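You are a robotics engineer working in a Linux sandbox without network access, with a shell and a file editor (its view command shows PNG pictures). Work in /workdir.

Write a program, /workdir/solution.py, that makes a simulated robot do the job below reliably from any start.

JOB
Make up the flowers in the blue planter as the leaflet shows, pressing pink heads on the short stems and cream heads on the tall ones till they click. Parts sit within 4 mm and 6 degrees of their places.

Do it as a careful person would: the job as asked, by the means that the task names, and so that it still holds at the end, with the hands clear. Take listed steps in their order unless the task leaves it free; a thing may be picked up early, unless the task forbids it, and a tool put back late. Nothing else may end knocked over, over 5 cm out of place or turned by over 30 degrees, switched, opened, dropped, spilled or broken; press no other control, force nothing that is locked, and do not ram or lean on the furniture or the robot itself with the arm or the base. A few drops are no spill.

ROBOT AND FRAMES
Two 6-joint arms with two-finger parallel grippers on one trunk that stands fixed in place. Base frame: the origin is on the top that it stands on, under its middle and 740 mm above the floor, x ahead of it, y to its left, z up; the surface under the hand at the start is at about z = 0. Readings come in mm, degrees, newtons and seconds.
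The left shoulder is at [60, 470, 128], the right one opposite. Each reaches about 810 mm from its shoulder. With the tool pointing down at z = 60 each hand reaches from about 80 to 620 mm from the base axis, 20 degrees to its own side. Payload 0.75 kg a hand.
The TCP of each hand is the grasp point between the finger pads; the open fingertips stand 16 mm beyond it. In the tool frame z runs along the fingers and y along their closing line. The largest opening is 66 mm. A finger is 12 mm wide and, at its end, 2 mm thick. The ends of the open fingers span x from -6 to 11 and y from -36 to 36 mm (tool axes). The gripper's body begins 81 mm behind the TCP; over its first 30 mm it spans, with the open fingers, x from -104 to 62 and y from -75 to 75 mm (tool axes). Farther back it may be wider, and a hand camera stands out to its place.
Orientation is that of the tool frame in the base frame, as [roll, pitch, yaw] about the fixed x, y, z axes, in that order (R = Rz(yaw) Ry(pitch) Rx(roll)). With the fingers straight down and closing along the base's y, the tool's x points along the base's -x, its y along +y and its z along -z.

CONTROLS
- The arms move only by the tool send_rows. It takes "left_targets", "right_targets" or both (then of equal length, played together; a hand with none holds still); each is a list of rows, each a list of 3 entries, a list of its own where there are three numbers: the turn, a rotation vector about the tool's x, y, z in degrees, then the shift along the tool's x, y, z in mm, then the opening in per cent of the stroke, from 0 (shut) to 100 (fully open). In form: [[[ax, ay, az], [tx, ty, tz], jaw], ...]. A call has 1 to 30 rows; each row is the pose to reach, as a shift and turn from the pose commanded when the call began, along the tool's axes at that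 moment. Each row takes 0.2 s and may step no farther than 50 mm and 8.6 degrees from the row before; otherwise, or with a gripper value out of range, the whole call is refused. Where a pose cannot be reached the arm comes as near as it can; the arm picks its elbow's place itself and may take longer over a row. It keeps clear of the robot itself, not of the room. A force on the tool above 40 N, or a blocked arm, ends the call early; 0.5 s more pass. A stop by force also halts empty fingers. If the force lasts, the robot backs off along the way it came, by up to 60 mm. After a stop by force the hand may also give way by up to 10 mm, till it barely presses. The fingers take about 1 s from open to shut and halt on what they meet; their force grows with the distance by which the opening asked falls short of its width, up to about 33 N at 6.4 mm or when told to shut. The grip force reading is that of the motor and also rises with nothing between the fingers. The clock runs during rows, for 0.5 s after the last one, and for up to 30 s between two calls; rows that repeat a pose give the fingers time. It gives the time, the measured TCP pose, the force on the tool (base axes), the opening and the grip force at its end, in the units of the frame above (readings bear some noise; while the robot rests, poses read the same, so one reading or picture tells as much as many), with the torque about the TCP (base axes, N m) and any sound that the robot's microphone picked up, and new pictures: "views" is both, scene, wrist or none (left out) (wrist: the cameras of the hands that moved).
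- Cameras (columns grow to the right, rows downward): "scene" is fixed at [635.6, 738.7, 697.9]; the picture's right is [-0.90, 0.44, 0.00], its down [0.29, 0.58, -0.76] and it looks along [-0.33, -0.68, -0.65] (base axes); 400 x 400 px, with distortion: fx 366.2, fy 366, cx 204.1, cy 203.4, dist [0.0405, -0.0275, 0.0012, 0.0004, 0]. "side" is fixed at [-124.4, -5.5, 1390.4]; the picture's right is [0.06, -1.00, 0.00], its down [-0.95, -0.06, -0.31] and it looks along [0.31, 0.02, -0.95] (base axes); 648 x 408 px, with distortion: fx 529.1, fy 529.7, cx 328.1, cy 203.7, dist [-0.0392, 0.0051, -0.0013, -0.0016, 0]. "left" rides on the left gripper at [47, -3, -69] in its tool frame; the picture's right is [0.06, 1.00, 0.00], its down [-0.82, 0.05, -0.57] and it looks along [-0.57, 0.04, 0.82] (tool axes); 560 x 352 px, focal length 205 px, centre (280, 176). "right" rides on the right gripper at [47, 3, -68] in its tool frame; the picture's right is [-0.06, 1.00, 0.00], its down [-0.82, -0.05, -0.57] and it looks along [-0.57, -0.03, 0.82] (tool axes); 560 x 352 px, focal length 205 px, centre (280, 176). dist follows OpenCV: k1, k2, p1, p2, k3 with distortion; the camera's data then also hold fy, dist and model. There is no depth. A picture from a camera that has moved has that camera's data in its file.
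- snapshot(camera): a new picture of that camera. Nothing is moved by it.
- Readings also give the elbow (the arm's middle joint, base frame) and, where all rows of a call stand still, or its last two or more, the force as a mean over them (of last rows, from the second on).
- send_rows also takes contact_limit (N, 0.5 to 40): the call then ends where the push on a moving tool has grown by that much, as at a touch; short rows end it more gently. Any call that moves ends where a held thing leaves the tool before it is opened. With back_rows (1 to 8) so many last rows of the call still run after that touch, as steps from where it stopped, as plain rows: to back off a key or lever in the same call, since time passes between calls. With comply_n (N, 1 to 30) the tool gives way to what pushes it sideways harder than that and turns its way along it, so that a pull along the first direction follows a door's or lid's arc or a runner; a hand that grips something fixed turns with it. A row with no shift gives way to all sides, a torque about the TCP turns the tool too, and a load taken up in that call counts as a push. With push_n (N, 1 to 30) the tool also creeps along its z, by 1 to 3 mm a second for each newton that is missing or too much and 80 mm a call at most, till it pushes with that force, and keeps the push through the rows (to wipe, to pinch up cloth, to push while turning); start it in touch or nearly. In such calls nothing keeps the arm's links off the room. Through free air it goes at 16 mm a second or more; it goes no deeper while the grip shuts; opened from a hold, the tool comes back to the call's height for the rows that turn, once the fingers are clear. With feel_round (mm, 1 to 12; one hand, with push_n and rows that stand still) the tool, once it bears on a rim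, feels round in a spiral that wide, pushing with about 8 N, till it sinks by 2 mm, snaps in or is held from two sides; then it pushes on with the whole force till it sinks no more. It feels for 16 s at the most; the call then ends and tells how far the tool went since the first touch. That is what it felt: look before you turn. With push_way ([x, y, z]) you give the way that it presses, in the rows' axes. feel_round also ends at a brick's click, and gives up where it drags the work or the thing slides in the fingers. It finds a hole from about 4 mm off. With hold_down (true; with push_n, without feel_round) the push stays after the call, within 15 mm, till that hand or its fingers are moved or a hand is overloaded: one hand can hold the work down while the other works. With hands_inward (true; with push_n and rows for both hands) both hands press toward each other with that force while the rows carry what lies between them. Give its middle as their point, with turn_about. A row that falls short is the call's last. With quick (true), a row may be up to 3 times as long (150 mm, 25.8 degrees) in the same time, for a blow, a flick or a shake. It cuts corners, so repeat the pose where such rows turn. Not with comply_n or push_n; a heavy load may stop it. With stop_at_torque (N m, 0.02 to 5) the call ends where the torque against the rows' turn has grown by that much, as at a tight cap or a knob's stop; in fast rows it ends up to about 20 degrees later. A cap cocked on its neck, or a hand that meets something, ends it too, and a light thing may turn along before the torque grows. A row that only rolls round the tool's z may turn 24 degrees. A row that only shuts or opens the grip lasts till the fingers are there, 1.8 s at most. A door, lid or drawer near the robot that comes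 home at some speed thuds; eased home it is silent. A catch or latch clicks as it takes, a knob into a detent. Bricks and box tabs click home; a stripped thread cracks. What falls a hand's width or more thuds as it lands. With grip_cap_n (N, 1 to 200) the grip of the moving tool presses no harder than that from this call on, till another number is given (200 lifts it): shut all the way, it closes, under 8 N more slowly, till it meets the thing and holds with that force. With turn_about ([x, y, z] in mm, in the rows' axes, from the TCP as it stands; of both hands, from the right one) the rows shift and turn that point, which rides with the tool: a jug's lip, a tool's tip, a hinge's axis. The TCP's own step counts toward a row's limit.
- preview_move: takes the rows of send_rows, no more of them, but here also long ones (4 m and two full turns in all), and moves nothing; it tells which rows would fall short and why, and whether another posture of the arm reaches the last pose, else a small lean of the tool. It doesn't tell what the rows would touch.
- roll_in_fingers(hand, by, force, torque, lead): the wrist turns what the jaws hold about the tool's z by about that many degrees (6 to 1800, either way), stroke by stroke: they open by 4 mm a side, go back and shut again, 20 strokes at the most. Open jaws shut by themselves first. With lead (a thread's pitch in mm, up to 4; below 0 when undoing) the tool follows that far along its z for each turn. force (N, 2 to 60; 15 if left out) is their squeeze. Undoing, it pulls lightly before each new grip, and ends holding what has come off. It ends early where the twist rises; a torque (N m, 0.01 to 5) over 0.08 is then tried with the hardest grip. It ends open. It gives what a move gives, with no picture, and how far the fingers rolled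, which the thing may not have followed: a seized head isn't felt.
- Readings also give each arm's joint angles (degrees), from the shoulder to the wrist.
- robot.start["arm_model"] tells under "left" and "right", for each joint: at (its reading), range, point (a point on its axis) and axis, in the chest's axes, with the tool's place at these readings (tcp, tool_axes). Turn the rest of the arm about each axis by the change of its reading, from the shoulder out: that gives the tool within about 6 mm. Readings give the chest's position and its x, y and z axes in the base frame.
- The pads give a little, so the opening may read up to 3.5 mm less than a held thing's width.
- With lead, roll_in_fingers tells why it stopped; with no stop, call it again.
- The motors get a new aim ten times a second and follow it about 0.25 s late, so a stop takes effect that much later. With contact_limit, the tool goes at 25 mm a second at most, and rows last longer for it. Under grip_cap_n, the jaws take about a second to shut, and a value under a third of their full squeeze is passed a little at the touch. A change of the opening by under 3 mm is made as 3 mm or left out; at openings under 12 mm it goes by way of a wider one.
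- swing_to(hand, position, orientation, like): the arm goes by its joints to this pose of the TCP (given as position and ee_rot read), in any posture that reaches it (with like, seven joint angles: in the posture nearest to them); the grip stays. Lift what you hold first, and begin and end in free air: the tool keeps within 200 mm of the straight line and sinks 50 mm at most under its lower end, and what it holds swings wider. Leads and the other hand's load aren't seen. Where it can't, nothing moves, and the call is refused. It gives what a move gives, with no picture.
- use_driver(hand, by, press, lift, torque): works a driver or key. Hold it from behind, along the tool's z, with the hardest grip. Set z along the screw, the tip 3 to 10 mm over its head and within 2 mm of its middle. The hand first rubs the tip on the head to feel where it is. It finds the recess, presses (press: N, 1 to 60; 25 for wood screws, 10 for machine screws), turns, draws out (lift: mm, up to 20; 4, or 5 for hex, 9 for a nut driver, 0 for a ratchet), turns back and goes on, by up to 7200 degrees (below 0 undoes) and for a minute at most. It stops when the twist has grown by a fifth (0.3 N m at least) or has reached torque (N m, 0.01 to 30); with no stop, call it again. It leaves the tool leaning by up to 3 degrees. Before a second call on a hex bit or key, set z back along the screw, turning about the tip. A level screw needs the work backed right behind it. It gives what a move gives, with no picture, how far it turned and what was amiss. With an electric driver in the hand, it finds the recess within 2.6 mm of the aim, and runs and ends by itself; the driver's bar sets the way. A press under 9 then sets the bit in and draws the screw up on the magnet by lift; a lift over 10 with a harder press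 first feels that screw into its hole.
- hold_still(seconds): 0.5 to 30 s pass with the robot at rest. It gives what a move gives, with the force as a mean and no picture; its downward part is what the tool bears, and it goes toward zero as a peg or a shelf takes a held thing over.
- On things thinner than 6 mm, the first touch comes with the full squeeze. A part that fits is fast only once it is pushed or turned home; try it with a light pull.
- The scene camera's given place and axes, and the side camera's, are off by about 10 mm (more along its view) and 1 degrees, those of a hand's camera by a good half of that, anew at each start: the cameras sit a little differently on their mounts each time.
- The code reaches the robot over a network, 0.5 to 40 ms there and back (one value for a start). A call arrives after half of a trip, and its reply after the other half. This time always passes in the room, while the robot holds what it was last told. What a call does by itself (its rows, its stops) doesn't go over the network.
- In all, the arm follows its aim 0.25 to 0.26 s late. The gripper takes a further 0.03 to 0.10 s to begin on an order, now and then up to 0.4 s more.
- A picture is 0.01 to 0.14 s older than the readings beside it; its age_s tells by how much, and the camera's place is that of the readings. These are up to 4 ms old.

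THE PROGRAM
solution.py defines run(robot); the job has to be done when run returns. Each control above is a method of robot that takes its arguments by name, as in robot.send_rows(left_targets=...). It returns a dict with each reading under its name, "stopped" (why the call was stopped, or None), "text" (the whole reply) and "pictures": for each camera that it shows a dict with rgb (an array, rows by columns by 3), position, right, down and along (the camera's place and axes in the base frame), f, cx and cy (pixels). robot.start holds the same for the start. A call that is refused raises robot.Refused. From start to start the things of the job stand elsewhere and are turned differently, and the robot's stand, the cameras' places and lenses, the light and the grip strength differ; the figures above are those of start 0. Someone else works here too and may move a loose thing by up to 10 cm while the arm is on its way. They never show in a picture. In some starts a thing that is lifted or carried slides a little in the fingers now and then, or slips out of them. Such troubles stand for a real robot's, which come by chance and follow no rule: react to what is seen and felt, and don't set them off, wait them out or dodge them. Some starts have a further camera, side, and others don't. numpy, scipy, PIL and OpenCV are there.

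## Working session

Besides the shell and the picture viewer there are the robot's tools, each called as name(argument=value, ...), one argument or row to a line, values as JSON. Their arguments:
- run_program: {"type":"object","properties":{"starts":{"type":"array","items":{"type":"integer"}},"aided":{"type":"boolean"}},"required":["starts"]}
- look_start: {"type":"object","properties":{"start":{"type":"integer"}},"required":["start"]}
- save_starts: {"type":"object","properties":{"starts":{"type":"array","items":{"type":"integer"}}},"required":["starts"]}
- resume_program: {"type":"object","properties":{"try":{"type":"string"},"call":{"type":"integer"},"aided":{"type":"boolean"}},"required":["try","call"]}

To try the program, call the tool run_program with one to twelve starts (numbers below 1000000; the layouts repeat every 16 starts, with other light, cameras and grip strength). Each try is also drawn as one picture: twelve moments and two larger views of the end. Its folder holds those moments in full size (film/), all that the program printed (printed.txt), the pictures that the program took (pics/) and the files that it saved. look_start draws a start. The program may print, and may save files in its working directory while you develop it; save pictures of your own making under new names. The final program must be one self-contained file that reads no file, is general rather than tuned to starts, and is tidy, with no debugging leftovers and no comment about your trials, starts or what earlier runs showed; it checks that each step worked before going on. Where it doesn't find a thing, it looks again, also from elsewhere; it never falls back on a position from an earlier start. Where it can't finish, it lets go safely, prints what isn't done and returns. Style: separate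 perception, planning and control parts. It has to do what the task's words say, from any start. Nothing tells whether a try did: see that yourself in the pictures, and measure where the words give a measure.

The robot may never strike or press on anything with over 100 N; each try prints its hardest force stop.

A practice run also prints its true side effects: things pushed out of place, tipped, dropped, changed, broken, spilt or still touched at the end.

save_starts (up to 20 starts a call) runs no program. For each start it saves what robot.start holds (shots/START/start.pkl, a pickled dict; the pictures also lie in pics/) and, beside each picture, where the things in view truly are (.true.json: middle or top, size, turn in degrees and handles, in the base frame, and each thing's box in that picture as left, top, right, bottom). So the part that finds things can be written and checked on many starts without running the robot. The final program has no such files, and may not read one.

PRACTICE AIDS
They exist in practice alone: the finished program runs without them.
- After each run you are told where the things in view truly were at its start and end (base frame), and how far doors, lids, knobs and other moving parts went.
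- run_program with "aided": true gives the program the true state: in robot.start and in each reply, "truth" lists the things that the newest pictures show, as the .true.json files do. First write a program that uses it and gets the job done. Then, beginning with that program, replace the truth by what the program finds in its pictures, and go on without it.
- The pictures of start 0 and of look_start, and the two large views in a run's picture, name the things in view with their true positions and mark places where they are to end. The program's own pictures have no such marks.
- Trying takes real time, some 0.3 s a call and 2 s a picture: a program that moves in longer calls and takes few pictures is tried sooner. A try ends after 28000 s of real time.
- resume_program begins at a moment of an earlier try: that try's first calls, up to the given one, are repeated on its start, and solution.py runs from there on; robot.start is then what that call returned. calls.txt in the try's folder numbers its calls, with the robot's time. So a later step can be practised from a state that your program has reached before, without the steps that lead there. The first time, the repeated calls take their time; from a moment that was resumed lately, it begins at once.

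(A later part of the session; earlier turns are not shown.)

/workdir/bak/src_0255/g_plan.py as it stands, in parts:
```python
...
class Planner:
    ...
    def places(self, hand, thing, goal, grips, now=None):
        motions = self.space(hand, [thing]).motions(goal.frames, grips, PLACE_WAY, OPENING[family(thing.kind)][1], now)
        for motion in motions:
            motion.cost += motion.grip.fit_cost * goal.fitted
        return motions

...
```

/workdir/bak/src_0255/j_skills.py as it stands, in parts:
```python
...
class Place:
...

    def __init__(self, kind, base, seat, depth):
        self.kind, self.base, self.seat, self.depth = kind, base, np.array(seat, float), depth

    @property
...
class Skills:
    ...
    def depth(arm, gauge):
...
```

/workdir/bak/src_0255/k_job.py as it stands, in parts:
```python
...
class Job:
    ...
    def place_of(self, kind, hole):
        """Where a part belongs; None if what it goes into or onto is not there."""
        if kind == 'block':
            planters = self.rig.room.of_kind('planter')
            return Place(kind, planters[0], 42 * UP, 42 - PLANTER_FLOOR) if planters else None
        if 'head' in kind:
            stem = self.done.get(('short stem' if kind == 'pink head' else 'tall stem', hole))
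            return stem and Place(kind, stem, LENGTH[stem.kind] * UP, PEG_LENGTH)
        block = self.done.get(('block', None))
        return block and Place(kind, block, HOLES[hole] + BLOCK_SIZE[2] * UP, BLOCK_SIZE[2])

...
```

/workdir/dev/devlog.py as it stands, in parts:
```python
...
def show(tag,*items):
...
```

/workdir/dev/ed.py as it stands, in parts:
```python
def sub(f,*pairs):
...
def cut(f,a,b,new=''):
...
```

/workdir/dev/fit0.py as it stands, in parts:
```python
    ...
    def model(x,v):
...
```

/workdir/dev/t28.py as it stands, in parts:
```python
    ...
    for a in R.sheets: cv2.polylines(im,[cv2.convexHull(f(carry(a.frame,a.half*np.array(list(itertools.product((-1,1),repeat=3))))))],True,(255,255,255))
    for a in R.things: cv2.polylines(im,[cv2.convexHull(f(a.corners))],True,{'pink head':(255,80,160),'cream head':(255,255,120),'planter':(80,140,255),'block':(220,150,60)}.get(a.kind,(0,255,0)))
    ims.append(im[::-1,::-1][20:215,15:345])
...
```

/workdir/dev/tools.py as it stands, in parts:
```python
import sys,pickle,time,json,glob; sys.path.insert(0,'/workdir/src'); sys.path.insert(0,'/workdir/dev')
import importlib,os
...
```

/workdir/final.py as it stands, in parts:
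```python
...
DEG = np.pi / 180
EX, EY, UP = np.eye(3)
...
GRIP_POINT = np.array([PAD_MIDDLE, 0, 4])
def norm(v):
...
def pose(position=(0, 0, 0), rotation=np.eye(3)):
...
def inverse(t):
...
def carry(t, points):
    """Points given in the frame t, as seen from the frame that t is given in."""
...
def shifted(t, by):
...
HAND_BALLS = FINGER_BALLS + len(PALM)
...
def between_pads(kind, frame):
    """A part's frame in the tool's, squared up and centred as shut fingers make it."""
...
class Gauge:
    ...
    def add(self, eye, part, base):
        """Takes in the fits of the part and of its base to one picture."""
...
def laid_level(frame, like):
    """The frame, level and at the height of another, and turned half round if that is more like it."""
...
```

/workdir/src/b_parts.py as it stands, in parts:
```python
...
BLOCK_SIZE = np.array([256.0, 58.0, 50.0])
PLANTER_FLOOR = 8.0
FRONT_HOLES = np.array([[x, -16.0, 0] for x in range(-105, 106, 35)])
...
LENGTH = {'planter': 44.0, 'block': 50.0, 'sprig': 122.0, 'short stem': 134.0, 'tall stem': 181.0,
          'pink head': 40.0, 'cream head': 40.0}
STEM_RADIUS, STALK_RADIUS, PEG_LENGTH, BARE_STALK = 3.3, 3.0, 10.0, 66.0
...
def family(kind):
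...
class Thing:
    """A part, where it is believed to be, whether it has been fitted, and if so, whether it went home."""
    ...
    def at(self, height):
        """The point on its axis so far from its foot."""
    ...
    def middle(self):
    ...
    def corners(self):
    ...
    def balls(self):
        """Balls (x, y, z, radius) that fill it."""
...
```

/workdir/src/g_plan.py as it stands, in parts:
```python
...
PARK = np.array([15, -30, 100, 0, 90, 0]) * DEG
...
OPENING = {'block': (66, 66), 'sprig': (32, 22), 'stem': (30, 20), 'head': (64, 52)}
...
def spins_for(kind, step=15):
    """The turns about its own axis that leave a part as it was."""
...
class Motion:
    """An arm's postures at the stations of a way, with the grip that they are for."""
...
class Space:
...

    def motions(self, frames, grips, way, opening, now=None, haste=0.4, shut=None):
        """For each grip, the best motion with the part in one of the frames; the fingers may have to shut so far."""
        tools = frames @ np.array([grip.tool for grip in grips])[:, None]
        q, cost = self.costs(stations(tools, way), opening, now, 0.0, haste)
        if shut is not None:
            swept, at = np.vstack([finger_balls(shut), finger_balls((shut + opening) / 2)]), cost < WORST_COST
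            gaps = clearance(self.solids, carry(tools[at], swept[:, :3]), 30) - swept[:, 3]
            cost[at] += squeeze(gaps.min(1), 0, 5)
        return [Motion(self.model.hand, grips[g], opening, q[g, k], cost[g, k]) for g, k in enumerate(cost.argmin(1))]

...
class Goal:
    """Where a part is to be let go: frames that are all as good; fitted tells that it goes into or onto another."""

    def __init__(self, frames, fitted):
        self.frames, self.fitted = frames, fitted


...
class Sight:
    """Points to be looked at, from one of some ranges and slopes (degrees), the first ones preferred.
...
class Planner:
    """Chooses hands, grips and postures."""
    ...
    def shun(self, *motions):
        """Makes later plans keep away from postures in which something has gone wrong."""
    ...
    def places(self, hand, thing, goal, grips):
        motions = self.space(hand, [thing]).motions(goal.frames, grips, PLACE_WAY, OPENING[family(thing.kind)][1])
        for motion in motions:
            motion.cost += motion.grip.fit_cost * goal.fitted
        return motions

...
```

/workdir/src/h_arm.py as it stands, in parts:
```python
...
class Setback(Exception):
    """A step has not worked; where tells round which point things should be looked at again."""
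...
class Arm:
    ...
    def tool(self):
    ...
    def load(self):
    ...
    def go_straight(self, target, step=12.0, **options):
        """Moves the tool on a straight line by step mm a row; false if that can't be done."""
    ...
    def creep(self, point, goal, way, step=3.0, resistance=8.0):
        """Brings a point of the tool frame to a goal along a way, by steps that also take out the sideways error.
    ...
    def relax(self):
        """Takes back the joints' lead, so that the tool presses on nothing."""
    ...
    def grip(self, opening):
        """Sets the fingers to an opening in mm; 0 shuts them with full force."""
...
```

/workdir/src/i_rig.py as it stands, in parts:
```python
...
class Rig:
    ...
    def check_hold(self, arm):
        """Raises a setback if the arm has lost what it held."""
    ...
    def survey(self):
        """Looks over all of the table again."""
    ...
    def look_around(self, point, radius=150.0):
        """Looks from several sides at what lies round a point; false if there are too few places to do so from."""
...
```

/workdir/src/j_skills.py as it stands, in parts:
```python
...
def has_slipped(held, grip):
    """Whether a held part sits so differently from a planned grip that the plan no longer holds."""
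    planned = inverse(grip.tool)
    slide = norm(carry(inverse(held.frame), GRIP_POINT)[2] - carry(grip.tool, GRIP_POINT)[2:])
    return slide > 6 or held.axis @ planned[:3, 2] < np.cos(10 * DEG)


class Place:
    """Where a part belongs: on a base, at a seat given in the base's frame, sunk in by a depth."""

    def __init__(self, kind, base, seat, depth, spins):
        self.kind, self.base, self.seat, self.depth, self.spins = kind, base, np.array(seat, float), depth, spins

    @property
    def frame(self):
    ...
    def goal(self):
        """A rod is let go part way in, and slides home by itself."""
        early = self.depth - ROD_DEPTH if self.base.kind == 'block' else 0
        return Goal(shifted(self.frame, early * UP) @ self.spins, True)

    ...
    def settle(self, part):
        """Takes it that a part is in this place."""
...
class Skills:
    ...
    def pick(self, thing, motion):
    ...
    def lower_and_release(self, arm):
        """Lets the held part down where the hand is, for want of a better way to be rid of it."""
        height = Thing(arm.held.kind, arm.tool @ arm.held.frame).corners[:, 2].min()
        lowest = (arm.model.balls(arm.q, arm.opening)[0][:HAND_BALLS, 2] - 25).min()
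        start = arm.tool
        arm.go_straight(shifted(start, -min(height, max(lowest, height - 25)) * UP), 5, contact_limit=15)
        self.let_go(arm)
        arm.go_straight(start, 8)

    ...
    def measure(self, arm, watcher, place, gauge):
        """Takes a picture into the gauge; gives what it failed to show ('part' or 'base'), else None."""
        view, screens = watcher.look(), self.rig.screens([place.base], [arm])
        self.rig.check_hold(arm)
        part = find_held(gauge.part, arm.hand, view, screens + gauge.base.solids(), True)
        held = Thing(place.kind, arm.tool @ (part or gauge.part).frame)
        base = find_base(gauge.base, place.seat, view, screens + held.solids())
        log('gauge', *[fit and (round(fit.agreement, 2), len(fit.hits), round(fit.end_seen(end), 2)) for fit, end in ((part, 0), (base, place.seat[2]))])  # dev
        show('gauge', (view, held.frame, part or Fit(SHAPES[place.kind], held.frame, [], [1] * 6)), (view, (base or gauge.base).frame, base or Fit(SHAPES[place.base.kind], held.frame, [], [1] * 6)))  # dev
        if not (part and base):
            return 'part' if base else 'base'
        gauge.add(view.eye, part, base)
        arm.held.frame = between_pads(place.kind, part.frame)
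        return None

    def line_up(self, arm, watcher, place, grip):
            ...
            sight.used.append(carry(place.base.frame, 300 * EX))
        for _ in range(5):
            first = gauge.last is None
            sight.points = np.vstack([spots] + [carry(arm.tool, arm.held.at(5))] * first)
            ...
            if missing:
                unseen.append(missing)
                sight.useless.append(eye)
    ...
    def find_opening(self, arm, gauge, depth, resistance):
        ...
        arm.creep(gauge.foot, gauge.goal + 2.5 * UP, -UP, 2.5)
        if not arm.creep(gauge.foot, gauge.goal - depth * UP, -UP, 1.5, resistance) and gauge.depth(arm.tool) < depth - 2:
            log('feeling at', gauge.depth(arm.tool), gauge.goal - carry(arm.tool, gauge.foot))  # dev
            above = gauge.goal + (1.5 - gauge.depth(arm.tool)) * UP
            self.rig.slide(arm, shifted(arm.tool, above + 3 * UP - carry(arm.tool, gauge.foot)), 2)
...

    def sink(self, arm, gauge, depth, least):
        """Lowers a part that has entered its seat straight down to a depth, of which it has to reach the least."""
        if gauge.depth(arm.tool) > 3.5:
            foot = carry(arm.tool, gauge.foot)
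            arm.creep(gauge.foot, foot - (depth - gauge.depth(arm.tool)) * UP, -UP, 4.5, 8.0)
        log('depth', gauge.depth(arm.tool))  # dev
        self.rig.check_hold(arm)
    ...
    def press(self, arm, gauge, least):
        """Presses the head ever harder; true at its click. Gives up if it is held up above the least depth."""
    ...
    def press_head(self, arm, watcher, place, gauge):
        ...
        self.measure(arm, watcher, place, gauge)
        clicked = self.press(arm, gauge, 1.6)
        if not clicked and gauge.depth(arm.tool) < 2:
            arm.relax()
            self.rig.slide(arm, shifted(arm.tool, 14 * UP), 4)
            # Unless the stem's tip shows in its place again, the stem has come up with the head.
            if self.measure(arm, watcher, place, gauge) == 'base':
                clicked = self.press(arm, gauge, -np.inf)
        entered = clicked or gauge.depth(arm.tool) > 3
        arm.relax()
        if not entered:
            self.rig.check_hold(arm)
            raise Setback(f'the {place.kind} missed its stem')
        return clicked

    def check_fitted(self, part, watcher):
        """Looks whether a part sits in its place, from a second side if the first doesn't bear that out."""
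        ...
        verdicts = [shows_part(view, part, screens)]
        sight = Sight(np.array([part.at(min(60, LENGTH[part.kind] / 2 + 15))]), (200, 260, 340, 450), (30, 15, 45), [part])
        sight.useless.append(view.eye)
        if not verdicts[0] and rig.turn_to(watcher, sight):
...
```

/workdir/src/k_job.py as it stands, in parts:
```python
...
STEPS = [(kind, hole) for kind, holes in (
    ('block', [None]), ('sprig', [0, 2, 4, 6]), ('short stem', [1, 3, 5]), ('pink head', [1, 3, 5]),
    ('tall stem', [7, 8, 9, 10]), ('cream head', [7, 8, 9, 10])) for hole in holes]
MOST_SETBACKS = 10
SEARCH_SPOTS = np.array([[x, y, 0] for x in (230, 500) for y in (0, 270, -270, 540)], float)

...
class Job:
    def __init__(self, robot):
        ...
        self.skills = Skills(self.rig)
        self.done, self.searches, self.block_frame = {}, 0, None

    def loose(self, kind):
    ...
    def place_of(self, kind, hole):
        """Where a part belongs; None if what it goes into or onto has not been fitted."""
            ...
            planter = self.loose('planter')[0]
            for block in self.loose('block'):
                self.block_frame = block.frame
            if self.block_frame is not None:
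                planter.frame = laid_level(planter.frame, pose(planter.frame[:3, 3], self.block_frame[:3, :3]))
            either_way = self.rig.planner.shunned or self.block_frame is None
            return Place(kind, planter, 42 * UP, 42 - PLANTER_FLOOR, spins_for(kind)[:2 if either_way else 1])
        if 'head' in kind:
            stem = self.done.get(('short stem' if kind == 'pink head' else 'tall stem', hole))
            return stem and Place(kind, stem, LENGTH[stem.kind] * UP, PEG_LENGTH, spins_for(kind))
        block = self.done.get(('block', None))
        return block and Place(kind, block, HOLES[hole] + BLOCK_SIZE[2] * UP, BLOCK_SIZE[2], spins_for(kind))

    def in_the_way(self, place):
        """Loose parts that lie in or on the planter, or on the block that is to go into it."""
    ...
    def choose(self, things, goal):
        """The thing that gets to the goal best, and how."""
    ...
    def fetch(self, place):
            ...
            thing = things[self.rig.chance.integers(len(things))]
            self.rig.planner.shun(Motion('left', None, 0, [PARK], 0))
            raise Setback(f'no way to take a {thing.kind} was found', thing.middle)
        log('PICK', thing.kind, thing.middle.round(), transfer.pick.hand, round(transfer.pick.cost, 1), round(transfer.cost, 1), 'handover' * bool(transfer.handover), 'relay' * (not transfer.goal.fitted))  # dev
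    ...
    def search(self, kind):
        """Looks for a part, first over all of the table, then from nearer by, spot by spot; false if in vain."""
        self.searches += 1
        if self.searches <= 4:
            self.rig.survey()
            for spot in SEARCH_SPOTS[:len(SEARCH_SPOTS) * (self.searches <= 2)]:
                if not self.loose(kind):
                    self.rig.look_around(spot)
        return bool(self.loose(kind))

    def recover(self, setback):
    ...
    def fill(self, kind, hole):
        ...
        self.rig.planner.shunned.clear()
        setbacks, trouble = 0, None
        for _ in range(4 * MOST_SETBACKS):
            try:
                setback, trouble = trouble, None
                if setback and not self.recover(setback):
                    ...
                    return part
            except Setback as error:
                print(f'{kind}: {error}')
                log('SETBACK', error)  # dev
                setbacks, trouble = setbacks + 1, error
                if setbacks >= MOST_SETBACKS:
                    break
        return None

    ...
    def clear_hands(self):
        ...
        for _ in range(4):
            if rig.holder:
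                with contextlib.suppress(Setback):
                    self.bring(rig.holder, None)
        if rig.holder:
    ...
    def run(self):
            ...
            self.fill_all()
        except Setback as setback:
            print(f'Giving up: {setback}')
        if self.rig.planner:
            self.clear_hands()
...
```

```bash
cd /workdir/dev && cat > /tmp/e6.py <<'EOF'
import sys; sys.path.insert(0,'/workdir/dev')
from ed import *
sub('g_plan.py',
'''    """Where a part is to be let go: frames that are all as good; fitted tells that it goes into or onto another."""

    def __init__(self, frames, fitted):
        self.frames, self.fitted = frames, fitted
''','''    """Where a part is to be let go: frames, each with a cost; fitted tells that it goes into or onto another."""

    def __init__(self, frames, fitted, costs=0.0):
        self.frames, self.fitted, self.costs = frames, fitted, costs
''',
"""now=None, haste=0.4, shut=None):""","""now=None, haste=0.4, shut=None, frame_costs=0.0):""",
"""        if shut is not None:
""","""        cost += frame_costs
        if shut is not None:
""",
"""PLACE_WAY, OPENING[family(thing.kind)][1])
""","""PLACE_WAY, OPENING[family(thing.kind)][1],
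                                                    frame_costs=goal.costs)
""")
sub('j_skills.py',
"""    planned = inverse(grip.tool)
    slide = norm(carry(inverse(held.frame), GRIP_POINT)[2] - carry(grip.tool, GRIP_POINT)[2:])
    return slide > 6 or held.axis @ planned[:3, 2] < np.cos(10 * DEG)
""","""    slide = carry(inverse(held.frame), GRIP_POINT) - carry(grip.tool, GRIP_POINT)
    return abs(slide[2]) > 6 or held.axis @ grip.tool[2, :3] < np.cos(10 * DEG)
""",
"""seat, depth, spins):
        self.kind, self.base, self.seat, self.depth, self.spins = kind, base, np.array(seat, float), depth, spins
""","""seat, depth):
        self.kind, self.base, self.seat, self.depth = kind, base, np.array(seat, float), depth
""",
'''        """A rod is let go part way in, and slides home by itself."""
''','''        """A rod is let go part way in, and slides home by itself; the block had better not be turned round."""
''',
"""@ self.spins, True)""","""@ spins_for(self.kind), True,
                    np.array([0, 4]) if self.kind == 'block' else 0)""",
"""        height = Thing(arm.held.kind, arm.tool @ arm.held.frame).corners[:, 2].min()
        lowest = (arm.model.balls(arm.q, arm.opening)[0][:HAND_BALLS, 2] - 25).min()
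        start = arm.tool
        arm.go_straight(shifted(start, -min(height, max(lowest, height - 25)) * UP), 5, contact_limit=15)
""","""        start, (centres, radii) = arm.tool, arm.model.balls(arm.q, arm.opening, arm.load)
        arm.go_straight(shifted(start, -(centres[:, 2] - radii - 4).min() * UP), 5, contact_limit=15)
""",
'''gives what it failed to show ('part' or 'base'), else None."""''','''gives which of 'part' and 'base' it failed to show."""''',
"""        if not (part and base):
            return 'part' if base else 'base'
        gauge.add(view.eye, part, base)
        arm.held.frame = between_pads(place.kind, part.frame)
        return None
""","""        if part and base:
            gauge.add(view.eye, part, base)
            arm.held.frame = between_pads(place.kind, part.frame)
        return [name for name, fit in (('part', part), ('base', base)) if not fit]
""",
"unseen.append(missing)","unseen += missing",
"""        if not arm.creep(gauge.foot, gauge.goal - depth * UP, -UP, 1.5, resistance) and gauge.depth(arm.tool) < depth - 2:
""","""        arm.creep(gauge.foot, gauge.goal - depth * UP, -UP, 1.5, resistance)
        if gauge.depth(arm.tool) < depth - 2:
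""",
"""        if gauge.depth(arm.tool) > 3.5:
            foot = carry(arm.tool, gauge.foot)
            arm.creep(gauge.foot, foot - (depth - gauge.depth(arm.tool)) * UP, -UP, 4.5, 8.0)
""","""        to_go = depth - gauge.depth(arm.tool)
        if to_go < -4:
            self.rig.slide(arm, shifted(arm.tool, -to_go * UP), 5)
        elif gauge.depth(arm.tool) > 3.5:
            arm.creep(gauge.foot, carry(arm.tool, gauge.foot) - to_go * UP, -UP, 4.5, 8.0)
""",
"""        sight = Sight(np.array([part.at(min(60, LENGTH[part.kind] / 2 + 15))]), (200, 260, 340, 450), (30, 15, 45), [part])
""","""        spot = part.at(min(60, LENGTH[part.kind] / 2 + 15))
        sight = Sight(spot[None], (200, 260, 340, 450), (30, 15, 45), [part])
""")
cut('j_skills.py',"        clicked = self.press(arm, gauge, 1.6)","    def check_fitted",'''        clicked = self.press(arm, gauge, 1.6)
        if not clicked:
            arm.relax()
            self.rig.slide(arm, shifted(arm.tool, (gauge.depth(arm.tool) + 12) * UP), 4)
            # Unless the stem's tip shows in its place again, the stem has come up with the head.
            if self.measure(arm, watcher, place, gauge) == ['base']:
                clicked = self.press(arm, gauge, -np.inf)
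        entered = clicked or gauge.depth(arm.tool) > 3
        arm.relax()
        if not entered:
            self.rig.check_hold(arm)
            raise Setback(f'the {place.kind} missed its stem')
        return clicked

''')
sub('k_job.py',
"MOST_SETBACKS = 10\n","MOST_SETBACKS, MOST_SETBACKS_IN_ALL = 10, 70\n",
"""self.done, self.searches, self.block_frame = {}, 0, None""","""self.done, self.searched_in_vain, self.setbacks = {}, [], 0""",
"""            for block in self.loose('block'):
                self.block_frame = block.frame
            if self.block_frame is not None:
                planter.frame = laid_level(planter.frame, pose(planter.frame[:3, 3], self.block_frame[:3, :3]))
            either_way = self.rig.planner.shunned or self.block_frame is None
            return Place(kind, planter, 42 * UP, 42 - PLANTER_FLOOR, spins_for(kind)[:2 if either_way else 1])
""","""            for block in self.loose('block'):
                planter.frame = laid_level(planter.frame, pose(planter.at(0), block.frame[:3, :3]))
            return Place(kind, planter, PLANTER_RIM * UP, PLANTER_RIM - PLANTER_FLOOR)
""",
", PEG_LENGTH, spins_for(kind))",", PEG_LENGTH)",
", BLOCK_SIZE[2], spins_for(kind))",", BLOCK_SIZE[2])",
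"""            self.rig.planner.shun(Motion('left', None, 0, [PARK], 0))
""","",
"""        self.searches += 1
        if self.searches <= 4:
            self.rig.survey()
            for spot in SEARCH_SPOTS[:len(SEARCH_SPOTS) * (self.searches <= 2)]:
                if not self.loose(kind):
                    self.rig.look_around(spot)
        return bool(self.loose(kind))
""","""        if self.searched_in_vain.count(kind) < 2:
            self.rig.survey()
            for spot in SEARCH_SPOTS:
                if not self.loose(kind):
                    self.rig.look_around(spot)
            self.searched_in_vain += [kind] * (not self.loose(kind))
        return bool(self.loose(kind))
""",
"""        setbacks, trouble = 0, None
        for _ in range(4 * MOST_SETBACKS):
            try:
""","""        most, trouble = min(self.setbacks + MOST_SETBACKS, MOST_SETBACKS_IN_ALL), None
        for _ in range(4 * MOST_SETBACKS):
            if self.setbacks >= most:
                break
            try:
""",
"""            except Setback as error:
                print(f'{kind}: {error}')
                log('SETBACK', error)  # dev
                setbacks, trouble = setbacks + 1, error
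                if setbacks >= MOST_SETBACKS:
                    break
""","""            except FAULTS as fault:
                print(f'{kind}: {fault}')
                log('SETBACK', fault if isinstance(fault, Setback) else 'CRASH ' + __import__('traceback').format_exc())  # dev
                self.setbacks, trouble = self.setbacks + 1, fault if isinstance(fault, Setback) else None
""",
"""        except Setback as setback:
            print(f'Giving up: {setback}')
""","""        except FAULTS as fault:
            print(f'Giving up: {fault}')
            log('CRASH', __import__('traceback').format_exc())  # dev
""",
"""            if rig.holder:
                with contextlib.suppress(Setback):
""","""            if rig.holder:
                with contextlib.suppress(*FAULTS):
""",
"""SEARCH_SPOTS =""","""# Setbacks, and what pictures without the expected content may cause in the numerical work.
FAULTS = (Setback, ArithmeticError, LookupError, ValueError, cv2.error)
SEARCH_SPOTS =""")
sub('b_parts.py',"PLANTER_FLOOR = 8.0","PLANTER_FLOOR, PLANTER_RIM = 8.0, 42.0")
EOF
python /tmp/e6.py; python build.py check
cat > t29.py <<'EOF'
"""offline plan of the whole job on the stored rooms"""
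from tools import *
class FakeRig: pass
for s in map(int,[a for a in sys.argv[1:] if a[0]!='-']):
    E,R,T=pickle.load(open(f'/workdir/dev/rooms/room{s}.pkl','rb')); job=Job.__new__(Job); job.rig=FakeRig(); job.rig.room=R; job.rig.planner=P=Planner(E,R); job.done={}
    out=[]; t0=time.process_time()
    for kind,k in STEPS:
        place=job.place_of(kind,k); t=time.process_time()
        if kind=='block' and job.in_the_way(place):
            for b in job.in_the_way(place):
                th,tr=job.choose([b],None); out.append(f'away:{tr.cost:.0f}' if tr else 'away:FAIL')
                if tr: b.frame=tr.goal.frames[0]
        th,tr=job.choose(job.loose(kind),place.goal())
        if not th: out.append(f'{kind[:2]}:FAIL'); th=job.loose(kind)[0]; print('   fail',kind,th.middle,th.axis)
        else:
            how='R'*(not tr.goal.fitted)+'H'*bool(tr.handover); a=np.degrees(np.arccos(-tr.pick.grip.tool[2,2]))
            out.append(f"{kind[:2]}:{tr.pick.hand[0]}{how}{tr.cost:.0f}"+(f'({tr.pick.cost:.0f})' if tr.pick.cost>6 else ''))
            if '-v' in sys.argv: print(kind,k,th.middle.round(),how,tr.pick.hand,'a',round(a),'cost',round(tr.pick.cost,1),round(tr.place.cost,1),round(tr.cost,1),(tr.pick.postures[2]/DEG).round(),(tr.place.postures[2]/DEG).round(),round(time.process_time()-t,1))
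        job.done[kind,k]=place.settle(th)
    print(s,' '.join(out),'t',round(time.process_time()-t0),flush=True)
EOF
sed -i 's/for a in R.things: cv2/if R.rack is not None: cv2.polylines(im,[cv2.convexHull(f(carry(R.rack,RACK_SIZE*lattice([-.5]*3,[.5]*3,1).reshape(-1,3))))],True,(255,0,0))\n    for a in R.things: cv2/' t28.py
export OMP_NUM_THREADS=1; (python t28.py 0 1 2 3 4 5 6 7 > /tmp/o1 2>&1; cp ../v/a.png ../v/b.png) & sleep 20; python t28.py 8 9 10 11 12 13 14 15 > /tmp/o2 2>&1; wait; cat /tmp/o1 /tmp/o2
```

```text
2644 lines; longest 120
0 5.0 7.4 [1, 1, 4, 3, 4, 3, 4]
1 3.3 7.5 [1, 1, 4, 3, 4, 3, 4]
2 3.8 6.8 [1, 1, 4, 3, 4, 3, 4]
3 3.1 8.2 [1, 1, 4, 3, 4, 3, 4]
4 4.0 7.5 [1, 1, 4, 3, 4, 3, 4]
5 3.4 6.7 [1, 1, 4, 3, 4, 3, 4]
6 3.7 6.1 [1, 1, 4, 3, 4, 3, 4]
7 2.9 6.2 [1, 1, 4, 3, 4, 3, 4]
8 3.8 7.1 [1, 1, 4, 3, 4, 3, 4]
9 4.5 6.9 [1, 1, 4, 3, 4, 3, 4]
10 4.3 6.3 [1, 1, 4, 3, 4, 3, 4]
11 3.0 6.9 [1, 1, 4, 3, 4, 3, 4]
12 2.9 6.5 [1, 1, 4, 3, 4, 3, 4]
13 3.6 6.1 [1, 1, 4, 3, 4, 3, 4]
14 3.4 6.2 [1, 1, 4, 3, 4, 3, 4]
15 3.3 6.4 [1, 1, 4, 3, 4, 3, 4]
```

```bash
cd /workdir; ls; ls src dev bak runs | head -120; cp -r src bak/src_$(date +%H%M); wc -l src/*.py
```

```text
bak
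dev
final.py
pics
runs
shots
solution.py
src
start0
up.py
v
bak:
src_0208
src_0255

dev:
__pycache__
ba0.py
basic.py
build.py
devlog.py
ed.py
fit0.py
fit1.py
headx.py
kin.py
mont.py
pics.py
plot.py
pp.py
rooms
sh.py
sm.sh
survey_opt.py
t1.py
t10.py
t11.py
t12.py
t13.py
t14.py
t15.py
t16.py
t17.py
t18.py
t19.py
t2.py
t20.py
t21.py
t22.py
t23.py
t24.py
t25.py
t26.py
t27.py
t28.py
t29.py
t3.py
t30.py
t31.py
t32.py
t33.py
t34.py
t4.py
t5.py
t6.py
t7.py
t8.py
t9.py
tools.py
xp.py
xq.py

runs:
002_start1
003_start0
004_start0
004_start16
005_start0
006_start0
007_start0
008_start0
009_start0
010_start0
011_start0
012_start0
013_start0
014_start0
015_start0
015_start1
015_start2
015_start3
015_start4
015_start5
015_start6
015_start7
016_start10
016_start11
016_start12
016_start13
016_start14
016_start15
016_start8
016_start9
017_start0
018_start0
019_start0
020_start0
021_start0
022_start0
023_start0
024_start0
025_start0
026_start0
027_start0
028_start0
028_start3
028_start6
028_start9

src:
__pycache__
a_geom.py
b_parts.py
c_calib.py
d_fit.py
e_find.py
f_room.py
g_plan.py
h_arm.py
header.txt
i_rig.py
   297 src/a_geom.py
   125 src/b_parts.py
   176 src/c_calib.py
   189 src/d_fit.py
   315 src/e_find.py
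   202 src/f_room.py
   400 src/g_plan.py
   215 src/h_arm.py
   169 src/i_rig.py
   339 src/j_skills.py
   227 src/k_job.py
  2654 total
```

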